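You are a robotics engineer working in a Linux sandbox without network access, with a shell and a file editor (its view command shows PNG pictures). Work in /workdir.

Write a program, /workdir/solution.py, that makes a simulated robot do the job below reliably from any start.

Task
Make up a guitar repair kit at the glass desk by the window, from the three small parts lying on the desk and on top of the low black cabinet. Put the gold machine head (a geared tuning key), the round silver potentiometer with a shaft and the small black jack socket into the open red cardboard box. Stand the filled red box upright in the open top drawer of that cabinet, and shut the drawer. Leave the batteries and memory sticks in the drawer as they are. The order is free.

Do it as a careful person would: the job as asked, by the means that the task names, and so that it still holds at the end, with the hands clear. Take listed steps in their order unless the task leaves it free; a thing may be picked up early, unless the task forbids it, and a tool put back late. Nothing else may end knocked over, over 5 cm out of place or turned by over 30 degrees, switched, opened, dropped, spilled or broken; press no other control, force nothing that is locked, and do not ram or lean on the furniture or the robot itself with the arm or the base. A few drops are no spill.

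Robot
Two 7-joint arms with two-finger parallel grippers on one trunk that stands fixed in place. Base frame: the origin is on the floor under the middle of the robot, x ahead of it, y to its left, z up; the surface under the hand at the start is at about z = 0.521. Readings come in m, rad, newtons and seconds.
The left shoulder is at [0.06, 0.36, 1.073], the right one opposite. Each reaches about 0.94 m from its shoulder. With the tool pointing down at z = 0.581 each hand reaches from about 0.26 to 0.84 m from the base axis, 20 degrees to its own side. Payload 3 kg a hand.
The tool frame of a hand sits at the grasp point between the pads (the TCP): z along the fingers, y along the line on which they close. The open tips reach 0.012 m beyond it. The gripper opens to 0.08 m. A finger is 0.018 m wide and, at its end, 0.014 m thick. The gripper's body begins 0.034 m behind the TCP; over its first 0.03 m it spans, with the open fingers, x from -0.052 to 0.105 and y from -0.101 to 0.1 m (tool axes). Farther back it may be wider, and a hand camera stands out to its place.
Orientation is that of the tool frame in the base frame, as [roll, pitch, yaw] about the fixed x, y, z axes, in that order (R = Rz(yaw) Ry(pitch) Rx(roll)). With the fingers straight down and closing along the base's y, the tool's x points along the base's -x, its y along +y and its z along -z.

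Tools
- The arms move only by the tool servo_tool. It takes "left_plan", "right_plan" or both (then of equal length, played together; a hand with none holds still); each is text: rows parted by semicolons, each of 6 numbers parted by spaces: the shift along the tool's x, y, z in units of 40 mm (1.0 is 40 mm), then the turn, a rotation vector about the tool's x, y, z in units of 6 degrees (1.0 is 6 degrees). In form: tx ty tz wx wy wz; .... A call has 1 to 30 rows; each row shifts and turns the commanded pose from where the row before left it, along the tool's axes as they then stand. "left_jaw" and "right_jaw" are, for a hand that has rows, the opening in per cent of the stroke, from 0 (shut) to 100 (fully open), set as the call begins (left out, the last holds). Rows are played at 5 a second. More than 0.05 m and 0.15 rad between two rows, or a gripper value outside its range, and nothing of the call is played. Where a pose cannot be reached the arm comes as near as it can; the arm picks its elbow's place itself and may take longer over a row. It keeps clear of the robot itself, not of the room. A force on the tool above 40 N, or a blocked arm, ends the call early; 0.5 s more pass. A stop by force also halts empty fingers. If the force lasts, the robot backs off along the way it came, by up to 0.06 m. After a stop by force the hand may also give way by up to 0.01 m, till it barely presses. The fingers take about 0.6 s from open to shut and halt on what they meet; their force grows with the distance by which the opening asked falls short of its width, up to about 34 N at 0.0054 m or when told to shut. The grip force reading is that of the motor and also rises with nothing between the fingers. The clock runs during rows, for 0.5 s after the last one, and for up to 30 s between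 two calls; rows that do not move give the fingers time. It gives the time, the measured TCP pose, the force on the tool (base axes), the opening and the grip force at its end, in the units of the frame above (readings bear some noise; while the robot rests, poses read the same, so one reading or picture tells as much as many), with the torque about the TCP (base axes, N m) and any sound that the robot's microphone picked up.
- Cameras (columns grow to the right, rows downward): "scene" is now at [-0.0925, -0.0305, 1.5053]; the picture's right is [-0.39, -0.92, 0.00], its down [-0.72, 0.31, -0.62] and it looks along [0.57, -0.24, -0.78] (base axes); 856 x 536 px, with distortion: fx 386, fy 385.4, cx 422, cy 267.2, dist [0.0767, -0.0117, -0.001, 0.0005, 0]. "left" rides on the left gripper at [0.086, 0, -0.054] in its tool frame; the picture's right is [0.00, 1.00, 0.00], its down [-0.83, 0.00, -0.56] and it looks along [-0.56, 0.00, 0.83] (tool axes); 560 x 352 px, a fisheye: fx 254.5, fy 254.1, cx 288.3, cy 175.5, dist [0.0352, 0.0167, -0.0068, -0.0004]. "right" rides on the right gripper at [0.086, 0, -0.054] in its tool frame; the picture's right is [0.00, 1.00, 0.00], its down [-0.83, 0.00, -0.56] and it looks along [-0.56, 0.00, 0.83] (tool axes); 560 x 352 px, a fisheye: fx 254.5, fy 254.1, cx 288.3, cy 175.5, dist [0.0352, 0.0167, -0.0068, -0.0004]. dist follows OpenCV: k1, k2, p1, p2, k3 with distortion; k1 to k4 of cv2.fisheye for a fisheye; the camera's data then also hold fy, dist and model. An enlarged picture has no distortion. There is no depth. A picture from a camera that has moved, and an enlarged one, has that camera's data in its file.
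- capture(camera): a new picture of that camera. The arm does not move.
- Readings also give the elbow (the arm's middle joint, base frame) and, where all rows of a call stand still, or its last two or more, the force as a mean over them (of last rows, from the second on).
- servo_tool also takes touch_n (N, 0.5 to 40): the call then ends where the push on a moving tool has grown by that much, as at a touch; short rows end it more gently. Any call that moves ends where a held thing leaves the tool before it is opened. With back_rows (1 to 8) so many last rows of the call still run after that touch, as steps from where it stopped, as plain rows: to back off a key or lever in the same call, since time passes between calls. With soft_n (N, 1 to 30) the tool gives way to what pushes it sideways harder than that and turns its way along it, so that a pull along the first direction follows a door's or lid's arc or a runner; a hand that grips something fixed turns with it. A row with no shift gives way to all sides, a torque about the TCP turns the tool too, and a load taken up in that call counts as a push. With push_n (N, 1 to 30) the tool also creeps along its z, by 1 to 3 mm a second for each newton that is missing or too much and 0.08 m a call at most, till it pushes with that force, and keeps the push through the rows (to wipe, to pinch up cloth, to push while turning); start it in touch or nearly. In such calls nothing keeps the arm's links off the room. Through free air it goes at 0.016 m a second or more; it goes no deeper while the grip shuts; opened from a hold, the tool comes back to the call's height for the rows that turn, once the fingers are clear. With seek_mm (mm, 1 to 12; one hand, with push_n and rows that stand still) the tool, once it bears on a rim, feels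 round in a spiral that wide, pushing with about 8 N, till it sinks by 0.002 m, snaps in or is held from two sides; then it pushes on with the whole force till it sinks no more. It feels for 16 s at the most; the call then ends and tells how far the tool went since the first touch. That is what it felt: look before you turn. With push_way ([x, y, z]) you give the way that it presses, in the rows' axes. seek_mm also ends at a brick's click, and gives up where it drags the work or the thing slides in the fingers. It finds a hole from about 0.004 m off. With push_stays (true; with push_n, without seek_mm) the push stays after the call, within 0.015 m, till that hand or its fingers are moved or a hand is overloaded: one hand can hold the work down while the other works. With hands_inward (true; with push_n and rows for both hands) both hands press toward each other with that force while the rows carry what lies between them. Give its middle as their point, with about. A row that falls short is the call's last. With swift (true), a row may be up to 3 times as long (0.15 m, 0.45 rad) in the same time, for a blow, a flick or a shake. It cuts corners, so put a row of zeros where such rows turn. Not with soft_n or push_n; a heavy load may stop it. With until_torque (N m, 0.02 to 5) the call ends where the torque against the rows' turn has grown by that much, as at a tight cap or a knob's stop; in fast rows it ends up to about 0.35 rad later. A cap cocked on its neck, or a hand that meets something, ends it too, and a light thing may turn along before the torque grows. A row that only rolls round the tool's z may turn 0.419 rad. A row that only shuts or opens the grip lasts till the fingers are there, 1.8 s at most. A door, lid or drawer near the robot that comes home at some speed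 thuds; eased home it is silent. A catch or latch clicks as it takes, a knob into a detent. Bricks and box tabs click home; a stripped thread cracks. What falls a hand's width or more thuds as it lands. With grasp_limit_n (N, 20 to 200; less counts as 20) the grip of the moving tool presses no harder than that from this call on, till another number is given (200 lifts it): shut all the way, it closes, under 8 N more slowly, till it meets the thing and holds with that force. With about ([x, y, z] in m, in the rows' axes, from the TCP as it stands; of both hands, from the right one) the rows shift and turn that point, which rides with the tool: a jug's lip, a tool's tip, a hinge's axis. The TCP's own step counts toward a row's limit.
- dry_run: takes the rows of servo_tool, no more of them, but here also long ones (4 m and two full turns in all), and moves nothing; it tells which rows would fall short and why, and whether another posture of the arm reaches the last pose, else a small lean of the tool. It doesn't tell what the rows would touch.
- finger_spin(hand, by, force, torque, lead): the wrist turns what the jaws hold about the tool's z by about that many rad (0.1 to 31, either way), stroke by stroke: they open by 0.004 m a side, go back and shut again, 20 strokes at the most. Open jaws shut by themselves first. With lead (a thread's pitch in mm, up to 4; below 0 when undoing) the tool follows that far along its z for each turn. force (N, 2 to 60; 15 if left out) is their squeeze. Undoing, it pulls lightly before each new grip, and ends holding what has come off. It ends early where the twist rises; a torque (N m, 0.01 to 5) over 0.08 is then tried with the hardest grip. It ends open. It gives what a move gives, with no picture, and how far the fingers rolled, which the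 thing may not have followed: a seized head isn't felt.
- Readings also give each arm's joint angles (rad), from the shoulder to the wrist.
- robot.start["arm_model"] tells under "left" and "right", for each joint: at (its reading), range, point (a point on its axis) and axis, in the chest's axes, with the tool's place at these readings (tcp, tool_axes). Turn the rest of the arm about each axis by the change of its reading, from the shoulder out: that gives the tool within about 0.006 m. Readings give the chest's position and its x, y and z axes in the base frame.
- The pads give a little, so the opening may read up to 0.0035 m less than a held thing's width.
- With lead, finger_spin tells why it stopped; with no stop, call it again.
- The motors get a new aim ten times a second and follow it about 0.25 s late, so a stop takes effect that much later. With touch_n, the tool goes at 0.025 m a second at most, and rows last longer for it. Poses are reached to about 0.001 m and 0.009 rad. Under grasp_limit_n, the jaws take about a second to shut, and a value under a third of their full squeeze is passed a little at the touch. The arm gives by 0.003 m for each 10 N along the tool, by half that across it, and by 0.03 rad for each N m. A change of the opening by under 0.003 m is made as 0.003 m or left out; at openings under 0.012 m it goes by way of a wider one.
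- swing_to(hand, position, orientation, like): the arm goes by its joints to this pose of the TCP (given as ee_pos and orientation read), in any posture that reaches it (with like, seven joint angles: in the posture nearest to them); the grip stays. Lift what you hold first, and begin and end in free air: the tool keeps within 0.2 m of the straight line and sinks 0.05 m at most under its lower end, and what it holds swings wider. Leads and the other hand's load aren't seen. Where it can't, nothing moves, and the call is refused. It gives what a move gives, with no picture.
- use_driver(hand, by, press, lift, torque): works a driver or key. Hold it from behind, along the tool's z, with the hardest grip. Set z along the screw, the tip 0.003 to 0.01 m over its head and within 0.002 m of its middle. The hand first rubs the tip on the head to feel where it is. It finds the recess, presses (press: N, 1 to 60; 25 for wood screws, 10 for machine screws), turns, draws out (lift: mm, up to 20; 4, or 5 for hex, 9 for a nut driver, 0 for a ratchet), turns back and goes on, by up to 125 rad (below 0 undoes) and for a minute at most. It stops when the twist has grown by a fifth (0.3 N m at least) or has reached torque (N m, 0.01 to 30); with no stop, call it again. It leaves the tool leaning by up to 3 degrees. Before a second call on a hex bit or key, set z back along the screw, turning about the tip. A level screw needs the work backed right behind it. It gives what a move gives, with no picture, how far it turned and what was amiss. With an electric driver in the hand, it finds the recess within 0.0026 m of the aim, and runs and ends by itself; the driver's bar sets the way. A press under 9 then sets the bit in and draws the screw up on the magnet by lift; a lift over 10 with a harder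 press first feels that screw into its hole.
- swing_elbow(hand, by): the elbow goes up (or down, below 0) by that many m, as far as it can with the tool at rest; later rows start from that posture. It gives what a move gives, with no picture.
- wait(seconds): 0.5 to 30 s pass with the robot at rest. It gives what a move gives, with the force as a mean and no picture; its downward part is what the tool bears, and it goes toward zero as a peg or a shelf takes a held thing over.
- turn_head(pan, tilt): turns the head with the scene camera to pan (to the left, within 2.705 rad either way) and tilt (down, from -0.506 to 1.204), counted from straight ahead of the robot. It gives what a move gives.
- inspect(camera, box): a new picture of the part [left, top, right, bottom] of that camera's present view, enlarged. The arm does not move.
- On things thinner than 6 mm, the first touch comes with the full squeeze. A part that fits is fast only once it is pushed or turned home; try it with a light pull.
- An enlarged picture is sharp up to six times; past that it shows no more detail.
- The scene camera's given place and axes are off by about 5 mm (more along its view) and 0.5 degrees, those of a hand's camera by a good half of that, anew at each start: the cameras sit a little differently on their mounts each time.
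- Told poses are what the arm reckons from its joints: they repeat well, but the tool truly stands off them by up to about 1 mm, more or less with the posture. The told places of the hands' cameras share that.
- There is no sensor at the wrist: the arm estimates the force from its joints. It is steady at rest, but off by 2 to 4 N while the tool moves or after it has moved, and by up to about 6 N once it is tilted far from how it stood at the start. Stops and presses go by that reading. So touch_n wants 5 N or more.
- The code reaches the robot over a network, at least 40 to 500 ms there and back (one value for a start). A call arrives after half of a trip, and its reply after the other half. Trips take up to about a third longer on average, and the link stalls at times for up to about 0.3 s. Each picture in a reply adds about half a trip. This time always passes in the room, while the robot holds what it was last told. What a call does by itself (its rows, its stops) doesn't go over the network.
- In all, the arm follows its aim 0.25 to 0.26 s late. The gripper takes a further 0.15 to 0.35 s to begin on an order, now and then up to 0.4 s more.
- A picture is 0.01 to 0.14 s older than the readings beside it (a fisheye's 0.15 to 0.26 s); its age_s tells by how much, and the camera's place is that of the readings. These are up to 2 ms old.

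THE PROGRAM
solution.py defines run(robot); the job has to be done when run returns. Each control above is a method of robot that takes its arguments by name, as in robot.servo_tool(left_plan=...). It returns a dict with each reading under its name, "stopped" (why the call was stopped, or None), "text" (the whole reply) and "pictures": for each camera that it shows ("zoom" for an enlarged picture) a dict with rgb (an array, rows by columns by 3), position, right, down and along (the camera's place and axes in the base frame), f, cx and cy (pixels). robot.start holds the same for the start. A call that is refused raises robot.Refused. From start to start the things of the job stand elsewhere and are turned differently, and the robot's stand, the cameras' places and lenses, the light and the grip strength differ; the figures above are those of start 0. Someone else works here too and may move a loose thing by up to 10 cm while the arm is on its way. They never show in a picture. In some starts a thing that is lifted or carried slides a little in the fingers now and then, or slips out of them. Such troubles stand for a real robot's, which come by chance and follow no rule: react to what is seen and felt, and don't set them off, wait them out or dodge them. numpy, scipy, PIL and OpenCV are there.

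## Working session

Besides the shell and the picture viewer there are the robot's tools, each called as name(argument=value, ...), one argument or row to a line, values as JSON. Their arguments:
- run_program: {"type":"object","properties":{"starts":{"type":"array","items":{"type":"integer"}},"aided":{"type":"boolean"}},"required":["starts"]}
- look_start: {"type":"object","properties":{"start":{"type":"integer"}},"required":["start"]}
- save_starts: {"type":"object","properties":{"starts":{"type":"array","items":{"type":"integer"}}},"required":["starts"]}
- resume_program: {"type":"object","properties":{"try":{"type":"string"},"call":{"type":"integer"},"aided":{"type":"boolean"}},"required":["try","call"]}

Start 0 reads:
clock: 0.0
left_ee_pos: [0.4052, 0.0656, 1.0691]
left_orientation: [-3.141, 0.0, 3.141]
left_contact_force: [0.0, 0.0, 0.0]
left_torque: [0.0, 0.0, 0.0]
left_grip_width: 0.08
left_grip_force: 0.1
left_joint angles: [0.559, -0.279, 0.14, 2.379, 0.045, 1.04, 0.67]
left_elbow: [0.0458, 0.3548, 1.399]
right_ee_pos: [0.46, -0.4121, 1.1393]
right_orientation: [3.138, 0.002, 3.135]
right_contact_force: [0.0, 0.0, 0.0]
right_torque: [0.0, 0.0, 0.0]
right_grip_width: 0.08
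right_grip_force: 0.0
right_joint angles: [-0.101, -0.489, -0.026, 2.384, -0.009, 1.244, -0.113]
right_elbow: [-0.0149, -0.3551, 1.3911]
chest position: [-0.0, 0.0002, 1.073]
chest axes: [[1.0, 0.0, 0.0], [0.0, 1.0, 0.0], [0.0, 0.0, 1.0]]
head pan, tilt: [-0.403, 0.901]
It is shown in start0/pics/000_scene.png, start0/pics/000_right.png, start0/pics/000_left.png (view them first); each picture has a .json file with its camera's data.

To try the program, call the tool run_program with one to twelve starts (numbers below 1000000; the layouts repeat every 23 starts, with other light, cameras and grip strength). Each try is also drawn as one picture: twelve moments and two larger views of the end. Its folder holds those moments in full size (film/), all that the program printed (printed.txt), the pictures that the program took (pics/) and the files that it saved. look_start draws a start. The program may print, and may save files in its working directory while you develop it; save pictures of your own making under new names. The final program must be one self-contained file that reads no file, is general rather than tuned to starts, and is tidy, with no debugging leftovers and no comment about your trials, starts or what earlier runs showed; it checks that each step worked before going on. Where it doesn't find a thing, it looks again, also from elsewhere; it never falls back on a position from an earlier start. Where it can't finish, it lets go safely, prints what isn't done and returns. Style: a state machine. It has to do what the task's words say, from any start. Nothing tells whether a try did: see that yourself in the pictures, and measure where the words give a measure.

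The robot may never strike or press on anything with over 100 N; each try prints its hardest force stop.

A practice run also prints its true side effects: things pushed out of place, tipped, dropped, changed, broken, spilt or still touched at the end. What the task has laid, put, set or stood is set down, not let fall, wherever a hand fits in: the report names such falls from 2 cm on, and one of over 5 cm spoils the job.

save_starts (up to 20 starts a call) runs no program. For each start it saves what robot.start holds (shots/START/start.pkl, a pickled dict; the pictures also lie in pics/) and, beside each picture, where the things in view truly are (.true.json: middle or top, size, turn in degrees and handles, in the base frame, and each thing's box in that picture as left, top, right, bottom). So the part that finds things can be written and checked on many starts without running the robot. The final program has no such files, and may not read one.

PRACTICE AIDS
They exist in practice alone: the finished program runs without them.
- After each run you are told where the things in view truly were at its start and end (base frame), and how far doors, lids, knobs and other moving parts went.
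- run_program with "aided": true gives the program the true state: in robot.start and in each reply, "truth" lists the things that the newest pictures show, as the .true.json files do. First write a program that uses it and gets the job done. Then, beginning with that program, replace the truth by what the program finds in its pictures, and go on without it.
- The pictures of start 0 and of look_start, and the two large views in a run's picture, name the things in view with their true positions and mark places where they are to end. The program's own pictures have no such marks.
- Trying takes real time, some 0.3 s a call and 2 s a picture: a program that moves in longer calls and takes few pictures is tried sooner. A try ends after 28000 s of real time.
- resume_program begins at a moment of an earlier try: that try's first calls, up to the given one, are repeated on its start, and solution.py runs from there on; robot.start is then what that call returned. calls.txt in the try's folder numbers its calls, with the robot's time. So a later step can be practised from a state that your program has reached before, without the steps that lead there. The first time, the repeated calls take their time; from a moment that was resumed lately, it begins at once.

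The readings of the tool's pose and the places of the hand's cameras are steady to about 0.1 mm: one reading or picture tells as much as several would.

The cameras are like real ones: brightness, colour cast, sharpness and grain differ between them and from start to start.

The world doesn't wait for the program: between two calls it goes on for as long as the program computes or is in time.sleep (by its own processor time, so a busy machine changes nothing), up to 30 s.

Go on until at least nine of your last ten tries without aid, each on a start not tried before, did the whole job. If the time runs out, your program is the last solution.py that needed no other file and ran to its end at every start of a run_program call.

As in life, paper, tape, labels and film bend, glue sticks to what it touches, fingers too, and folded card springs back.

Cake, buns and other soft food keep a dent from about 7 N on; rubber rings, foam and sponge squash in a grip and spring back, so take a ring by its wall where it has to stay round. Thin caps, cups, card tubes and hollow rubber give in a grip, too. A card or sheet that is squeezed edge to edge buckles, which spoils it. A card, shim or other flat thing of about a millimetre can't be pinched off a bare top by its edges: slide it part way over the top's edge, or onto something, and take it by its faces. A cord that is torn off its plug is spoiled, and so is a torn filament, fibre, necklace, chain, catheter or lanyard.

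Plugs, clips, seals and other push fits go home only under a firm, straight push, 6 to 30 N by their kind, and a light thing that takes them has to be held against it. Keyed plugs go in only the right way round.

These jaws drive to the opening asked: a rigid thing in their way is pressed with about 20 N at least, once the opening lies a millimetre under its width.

```bash
cd /workdir; ls -laR . | head -50; for f in start0/pics/*.json; do echo $f; cat $f; echo; done; nproc; free -g; python3 -c "import cv2, numpy, scipy; print(cv2.__version__, numpy.__version__, scipy.__version__)"; pip list 2>/dev/null
```

```text
.:
total 16
drwxr-xr-x  4 agent agent 4096 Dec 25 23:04 .
drwxr-xr-x 22 root  root  4096 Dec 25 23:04 ..
drwxr-xr-x  2 agent agent 4096 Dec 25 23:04 pics
drwxr-xr-x  3 agent agent 4096 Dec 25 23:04 start0

./pics:
total 8
drwxr-xr-x 2 agent agent 4096 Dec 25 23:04 .
drwxr-xr-x 4 agent agent 4096 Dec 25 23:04 ..

./start0:
total 12
drwxr-xr-x 3 agent agent 4096 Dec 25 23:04 .
drwxr-xr-x 4 agent agent 4096 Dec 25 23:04 ..
drwxr-xr-x 2 agent agent 4096 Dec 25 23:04 pics

./start0/pics:
total 1240
drwxr-xr-x 2 agent agent   4096 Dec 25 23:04 .
drwxr-xr-x 3 agent agent   4096 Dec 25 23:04 ..
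-rw-r--r-- 1 agent agent    272 Jan  1  1970 000_left.json
-rw-r--r-- 1 agent agent 244480 Jan  1  1970 000_left.png
-rw-r--r-- 1 agent agent    270 Jan  1  1970 000_right.json
-rw-r--r-- 1 agent agent 309482 Jan  1  1970 000_right.png
-rw-r--r-- 1 agent agent    278 Jan  1  1970 000_scene.json
-rw-r--r-- 1 agent agent 688822 Jan  1  1970 000_scene.png
start0/pics/000_left.json
{"position": [0.3193, 0.0654, 1.1229], "right": [0.0015, 1.0, 0.0006], "down": [0.8264, -0.0016, 0.5631], "along": [0.5631, -0.0003, -0.8264], "f": 254.5, "cx": 288.3, "cy": 175.5, "fy": 254.1, "dist": [0.0352, 0.0167, -0.0068, -0.0004], "model": "fisheye", "age_s": 0.21}
start0/pics/000_right.json
{"position": [0.373, -0.4116, 1.1927], "right": [0.0088, 1.0, 0.0039], "down": [0.825, -0.0094, 0.565], "along": [0.565, -0.0017, -0.8251], "f": 254.5, "cx": 288.3, "cy": 175.5, "fy": 254.1, "dist": [0.0352, 0.0167, -0.0068, -0.0004], "model": "fisheye", "age_s": 0.251}
start0/pics/000_scene.json
{"position": [-0.0925, -0.0305, 1.5053], "right": [-0.3925, -0.9198, 0.0], "down": [-0.7205, 0.3074, -0.6216], "along": [0.5717, -0.244, -0.7833], "f": 386.0, "cx": 422.0, "cy": 267.2, "fy": 385.4, "dist": [0.0767, -0.0117, -0.001, 0.0005, 0], "model": "radial", "age_s": 0.035}
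2
               total        used        free      shared  buff/cache   available
Mem:               3           0           3           0           0           3
Swap:              0           0           0
4.12.0 2.3.5 1.16.1
```

View /workdir/start0/pics/000_scene.png

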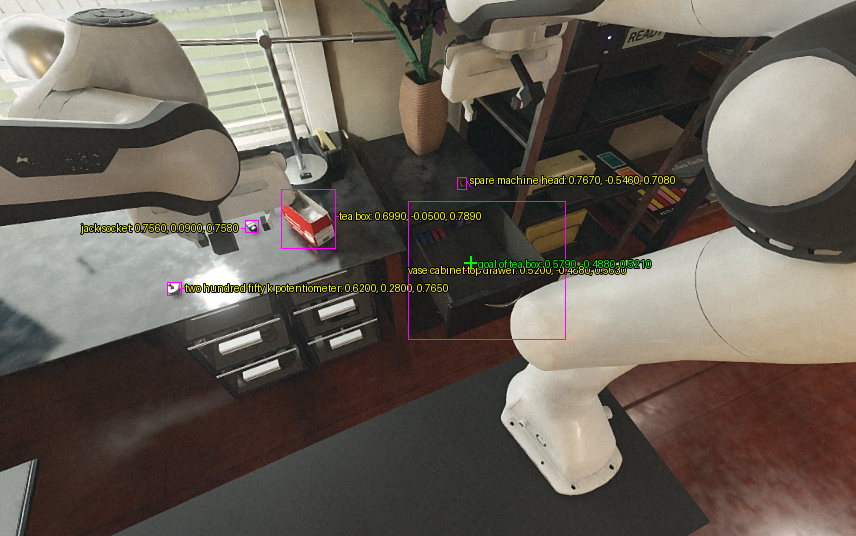

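View /workdir/start0/pics/000_right.png

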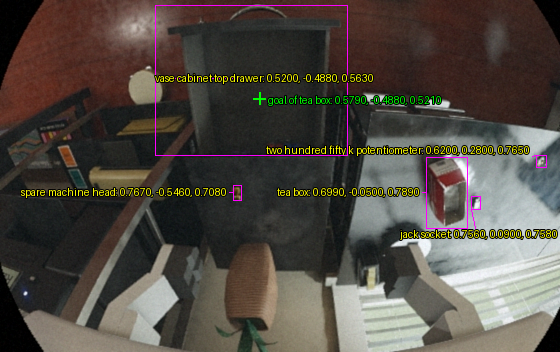

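View /workdir/start0/pics/000_left.png

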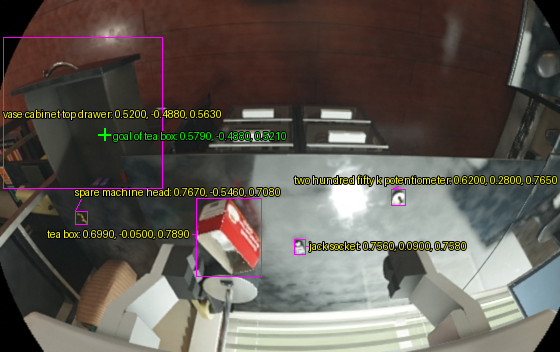

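save_starts(
  starts=[0,1,2,3,4,5,6,7,8,9,10,11,12,13,14,15,16,17,18,19],
)

```text
shots/0: start.pkl, pics/000_scene.true.json, pics/000_right.true.json, pics/000_left.true.json
shots/1: start.pkl, pics/000_scene.true.json, pics/000_right.true.json, pics/000_left.true.json
shots/2: start.pkl, pics/000_scene.true.json, pics/000_right.true.json, pics/000_left.true.json
shots/3: start.pkl, pics/000_scene.true.json, pics/000_right.true.json, pics/000_left.true.json
shots/4: start.pkl, pics/000_scene.true.json, pics/000_right.true.json, pics/000_left.true.json
shots/5: start.pkl, pics/000_scene.true.json, pics/000_right.true.json, pics/000_left.true.json
shots/6: start.pkl, pics/000_scene.true.json, pics/000_right.true.json, pics/000_left.true.json
shots/7: start.pkl, pics/000_scene.true.json, pics/000_right.true.json, pics/000_left.true.json
shots/8: start.pkl, pics/000_scene.true.json, pics/000_right.true.json, pics/000_left.true.json
shots/9: start.pkl, pics/000_scene.true.json, pics/000_right.true.json, pics/000_left.true.json
shots/10: start.pkl, pics/000_scene.true.json, pics/000_right.true.json, pics/000_left.true.json
shots/11: start.pkl, pics/000_scene.true.json, pics/000_right.true.json, pics/000_left.true.json
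shots/12: start.pkl, pics/000_scene.true.json, pics/000_right.true.json, pics/000_left.true.json
shots/13: start.pkl, pics/000_scene.true.json, pics/000_right.true.json, pics/000_left.true.json
shots/14: start.pkl, pics/000_scene.true.json, pics/000_right.true.json, pics/000_left.true.json
shots/15: start.pkl, pics/000_scene.true.json, pics/000_right.true.json, pics/000_left.true.json
shots/16: start.pkl, pics/000_scene.true.json, pics/000_right.true.json, pics/000_left.true.json
shots/17: start.pkl, pics/000_scene.true.json, pics/000_right.true.json, pics/000_left.true.json
shots/18: start.pkl, pics/000_scene.true.json, pics/000_right.true.json, pics/000_left.true.json
shots/19: start.pkl, pics/000_scene.true.json, pics/000_right.true.json, pics/000_left.true.json
```

save_starts(
  starts=[20,21,22],
)

```text
shots/20: start.pkl, pics/000_scene.true.json, pics/000_right.true.json, pics/000_left.true.json
shots/21: start.pkl, pics/000_scene.true.json, pics/000_right.true.json, pics/000_left.true.json
shots/22: start.pkl, pics/000_scene.true.json, pics/000_right.true.json, pics/000_left.true.json
```

```bash
cd /workdir; ls shots/0/pics; cat shots/0/pics/*.true.json; python3 -c "
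import pickle, numpy as np
s=pickle.load(open('shots/0/start.pkl','rb'))
for k,v in s.items():
    if k=='pictures':
        for c,p in v.items(): print(c,{a:(b.shape if a=='rgb' else b) for a,b in p.items()})
    else: print(k,':',v)
"
```

```text
000_left.json
000_left.png
000_left.true.json
000_right.json
000_right.png
000_right.true.json
000_scene.json
000_scene.png
000_scene.true.json
{"time_s": 0.0, "things": [{"name": "spare machine head", "centre": [0.767, -0.546, 0.708], "size": [0.018, 0.043, 0.036], "yaw": 86.0, "tilt": 0, "foot_top_z": [0.69, 0.726], "box": [75, 211, 87, 224]}, {"name": "tea box", "centre": [0.699, -0.05, 0.789], "size": [0.14, 0.066, 0.078], "yaw": -157.0, "tilt": 0, "foot_top_z": [0.75, 0.828], "box": [196, 198, 261, 276]}, {"name": "two hundred fifty k potentiometer", "centre": [0.62, 0.28, 0.765], "size": [0.024, 0.029, 0.03], "yaw": 68.0, "tilt": 0, "foot_top_z": [0.75, 0.78], "box": [391, 189, 405, 205]}, {"name": "jack socket", "centre": [0.756, 0.09, 0.758], "size": [0.018, 0.032, 0.016], "yaw": -72.0, "tilt": 0, "foot_top_z": [0.75, 0.766], "box": [294, 239, 305, 254]}, {"name": "vcab", "top": [0.579, -0.488, 0.521], "size": [0.299, 0.378], "yaw": -90.0}, {"name": "vase cabinet top drawer", "centre": [0.52, -0.488, 0.563], "handles": [[0.342, -0.478, 0.625]], "moves": "slides", "axis": [-1.0, 0.0, 0.0], "now": 0.3, "shut_open": [0.0, 0.328], "box": [3, 37, 162, 188]}]}{"time_s": 0.0, "things": [{"name": "spare machine head", "centre": [0.767, -0.546, 0.708], "size": [0.018, 0.043, 0.036], "yaw": 86.0, "tilt": 0, "foot_top_z": [0.69, 0.726], "box": [233, 185, 241, 200]}, {"name": "tea box", "centre": [0.699, -0.05, 0.789], "size": [0.14, 0.066, 0.078], "yaw": -157.0, "tilt": 0, "foot_top_z": [0.75, 0.828], "box": [426, 157, 467, 228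]}, {"name": "two hundred fifty k potentiometer", "centre": [0.62, 0.28, 0.765], "size": [0.024, 0.029, 0.03], "yaw": 68.0, "tilt": 0, "foot_top_z": [0.75, 0.78], "box": [536, 155, 546, 167]}, {"name": "jack socket", "centre": [0.756, 0.09, 0.758], "size": [0.018, 0.032, 0.016], "yaw": -72.0, "tilt": 0, "foot_top_z": [0.75, 0.766], "box": [471, 196, 480, 209]}, {"name": "vcab", "top": [0.579, -0.488, 0.521], "size": [0.299, 0.378], "yaw": -90.0}, {"name": "vase cabinet top drawer", "centre": [0.52, -0.488, 0.563], "handles": [[0.342, -0.478, 0.625]], "moves": "slides", "axis": [-1.0, 0.0, 0.0], "now": 0.3, "shut_open": [0.0, 0.328], "box": [155, 5, 347, 155]}]}{"time_s": 0.0, "things": [{"name": "spare machine head", "centre": [0.767, -0.546, 0.708], "size": [0.018, 0.043, 0.036], "yaw": 86.0, "tilt": 0, "foot_top_z": [0.69, 0.726], "box": [457, 177, 466, 189]}, {"name": "tea box", "centre": [0.699, -0.05, 0.789], "size": [0.14, 0.066, 0.078], "yaw": -157.0, "tilt": 0, "foot_top_z": [0.75, 0.828], "box": [281, 189, 335, 248]}, {"name": "two hundred fifty k potentiometer", "centre": [0.62, 0.28, 0.765], "size": [0.024, 0.029, 0.03], "yaw": 68.0, "tilt": 0, "foot_top_z": [0.75, 0.78], "box": [167, 282, 181, 295]}, {"name": "jack socket", "centre": [0.756, 0.09, 0.758], "size": [0.018, 0.032, 0.016], "yaw": -72.0, "tilt": 0, "foot_top_z": [0.75, 0.766], "box": [245, 220, 258, 232]}, {"name": "vcab", "top": [0.579, -0.488, 0.521], "size": [0.299, 0.378], "yaw": -90.0}, {"name": "vase cabinet top drawer", "centre": [0.52, -0.488, 0.563], "handles": [[0.342, -0.478, 0.625]], "moves": "slides", "axis": [-1.0, 0.0, 0.0], "now": 0.3, "shut_open": [0.0, 0.328], "box": [408, 201, 565, 339]}]}stopped : None
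text : clock: 0.0
left_ee_pos: [0.4052, 0.0656, 1.0691]
left_orientation: [-3.141, 0.0, 3.141]
left_contact_force: [0.0, 0.0, 0.0]
left_torque: [0.0, 0.0, 0.0]
left_grip_width: 0.08
left_grip_force: 0.1
left_joint angles: [0.559, -0.279, 0.14, 2.379, 0.045, 1.04, 0.67]
left_elbow: [0.0458, 0.3548, 1.399]
right_ee_pos: [0.46, -0.4121, 1.1393]
right_orientation: [3.138, 0.002, 3.135]
right_contact_force: [0.0, 0.0, 0.0]
right_torque: [0.0, 0.0, 0.0]
right_grip_width: 0.08
right_grip_force: 0.0
right_joint angles: [-0.101, -0.489, -0.026, 2.384, -0.009, 1.244, -0.113]
right_elbow: [-0.0149, -0.3551, 1.3911]
chest position: [-0.0, 0.0002, 1.073]
chest axes: [[1.0, 0.0, 0.0], [0.0, 1.0, 0.0], [0.0, 0.0, 1.0]]
head pan, tilt: [-0.403, 0.901]
clock : 0.0
left_ee_pos : [0.4052, 0.0656, 1.0691]
left_orientation : [-3.141, 0.0, 3.141]
left_contact_force : [0.0, 0.0, 0.0]
left_torque : [0.0, 0.0, 0.0]
left_grip_width : 0.08
left_grip_force : 0.1
left_joint angles : [0.559, -0.279, 0.14, 2.379, 0.045, 1.04, 0.67]
left_elbow : [0.0458, 0.3548, 1.399]
right_ee_pos : [0.46, -0.4121, 1.1393]
right_orientation : [3.138, 0.002, 3.135]
right_contact_force : [0.0, 0.0, 0.0]
right_torque : [0.0, 0.0, 0.0]
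right_grip_width : 0.08
right_grip_force : 0.0
right_joint angles : [-0.101, -0.489, -0.026, 2.384, -0.009, 1.244, -0.113]
right_elbow : [-0.0149, -0.3551, 1.3911]
chest position : [-0.0, 0.0002, 1.073]
chest axes : [[1.0, 0.0, 0.0], [0.0, 1.0, 0.0], [0.0, 0.0, 1.0]]
head pan, tilt : [-0.403, 0.901]
scene {'position': array([-0.0925, -0.0305,  1.5053]), 'right': array([-0.3925, -0.9198,  0.    ]), 'down': array([-0.7205,  0.3074, -0.6216]), 'along': array([ 0.5717, -0.244 , -0.7833]), 'f': 386.0, 'cx': 422.0, 'cy': 267.2, 'fy': 385.4, 'dist': array([ 0.0767, -0.0117, -0.001 ,  0.0005,  0.    ]), 'model': 'radial', 'age_s': 0.035, 'rgb': (536, 856, 3)}
right {'position': array([ 0.373 , -0.4116,  1.1927]), 'right': array([0.0088, 1.    , 0.0039]), 'down': array([ 0.825 , -0.0094,  0.565 ]), 'along': array([ 0.565 , -0.0017, -0.8251]), 'f': 254.5, 'cx': 288.3, 'cy': 175.5, 'fy': 254.1, 'dist': array([ 0.0352,  0.0167, -0.0068, -0.0004]), 'model': 'fisheye', 'age_s': 0.251, 'rgb': (352, 560, 3)}
left {'position': array([0.3193, 0.0654, 1.1229]), 'right': array([1.5e-03, 1.0e+00, 6.0e-04]), 'down': array([ 0.8264, -0.0016,  0.5631]), 'along': array([ 5.631e-01, -3.000e-04, -8.264e-01]), 'f': 254.5, 'cx': 288.3, 'cy': 175.5, 'fy': 254.1, 'dist': array([ 0.0352,  0.0167, -0.0068, -0.0004]), 'model': 'fisheye', 'age_s': 0.21, 'rgb': (352, 560, 3)}
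arm_model : {'left': {'at': [0.55833, -0.28013, 0.14015, 2.37888, 0.04468, 1.04091, 0.67073], 'range': [[-2.86234, 2.86234], [-1.72788, 1.72788], [-2.86234, 2.86234], [0.10472, 3.03687], [-2.86234, 2.86234], [-0.57596, 3.12414], [-3.64774, 2.07694]], 'point': [[0.06, 0.36, 0.0], [0.06, 0.36, 0.0], [-0.0141, 0.4063, 0.3037], [0.0464, 0.3549, 0.3263], [0.3363, 0.1203, 0.2032], [0.3363, 0.1203, 0.2032], [0.4053, 0.0656, 0.0961]], 'axis': [[0.0, 0.0, -1.0], [0.5298, 0.8481, 0.0], [0.2344, -0.1464, -0.961], [0.6384, 0.7687, 0.0386], [-0.6759, 0.536, 0.5058], [0.6213, 0.7835, 0.0], [0.0003, -0.0002, 1.0]], 'slides': [False, False, False, False, False, False, False], 'tcp': [0.4052, 0.0657, -0.0039], 'tool_axes': [[-1.0, -0.0002, 0.0003], [-0.0002, 1.0, 0.0002], [-0.0003, 0.0002, -1.0]]}, 'right': {'at': [-0.10105, -0.48799, -0.02566, 2.38412, -0.00873, 1.24372, -0.11362], 'range': [[-2.86234, 2.86234], [-1.72788, 1.72788], [-2.86234, 2.86234], [0.10472, 3.03687], [-2.86234, 2.86234], [-0.57596, 3.12414], [-3.64774, 2.07694]], 'point': [[0.06, -0.36, 0.0], [0.06, -0.36, 0.0], [-0.0874, -0.3451, 0.2791], [-0.0151, -0.3545, 0.3178], [0.3722, -0.4021, 0.2731], [0.3722, -0.4021, 0.2731], [0.4598, -0.4123, 0.1663]], 'axis': [[0.0, 0.0, 1.0], [0.1008, 0.9949, 0.0], [-0.4664, 0.0473, 0.8833], [0.1233, 0.9923, 0.012], [0.9407, -0.113, -0.3198], [0.1206, 0.9927, 0.0038], [0.0021, 0.0036, -1.0]], 'slides': [False, False, False, False, False, False, False], 'tcp': [0.46, -0.412, 0.0663], 'tool_axes': [[-1.0, 0.0073, -0.002], [0.0073, 1.0, 0.0036], [0.0021, 0.0036, -1.0]]}}
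```

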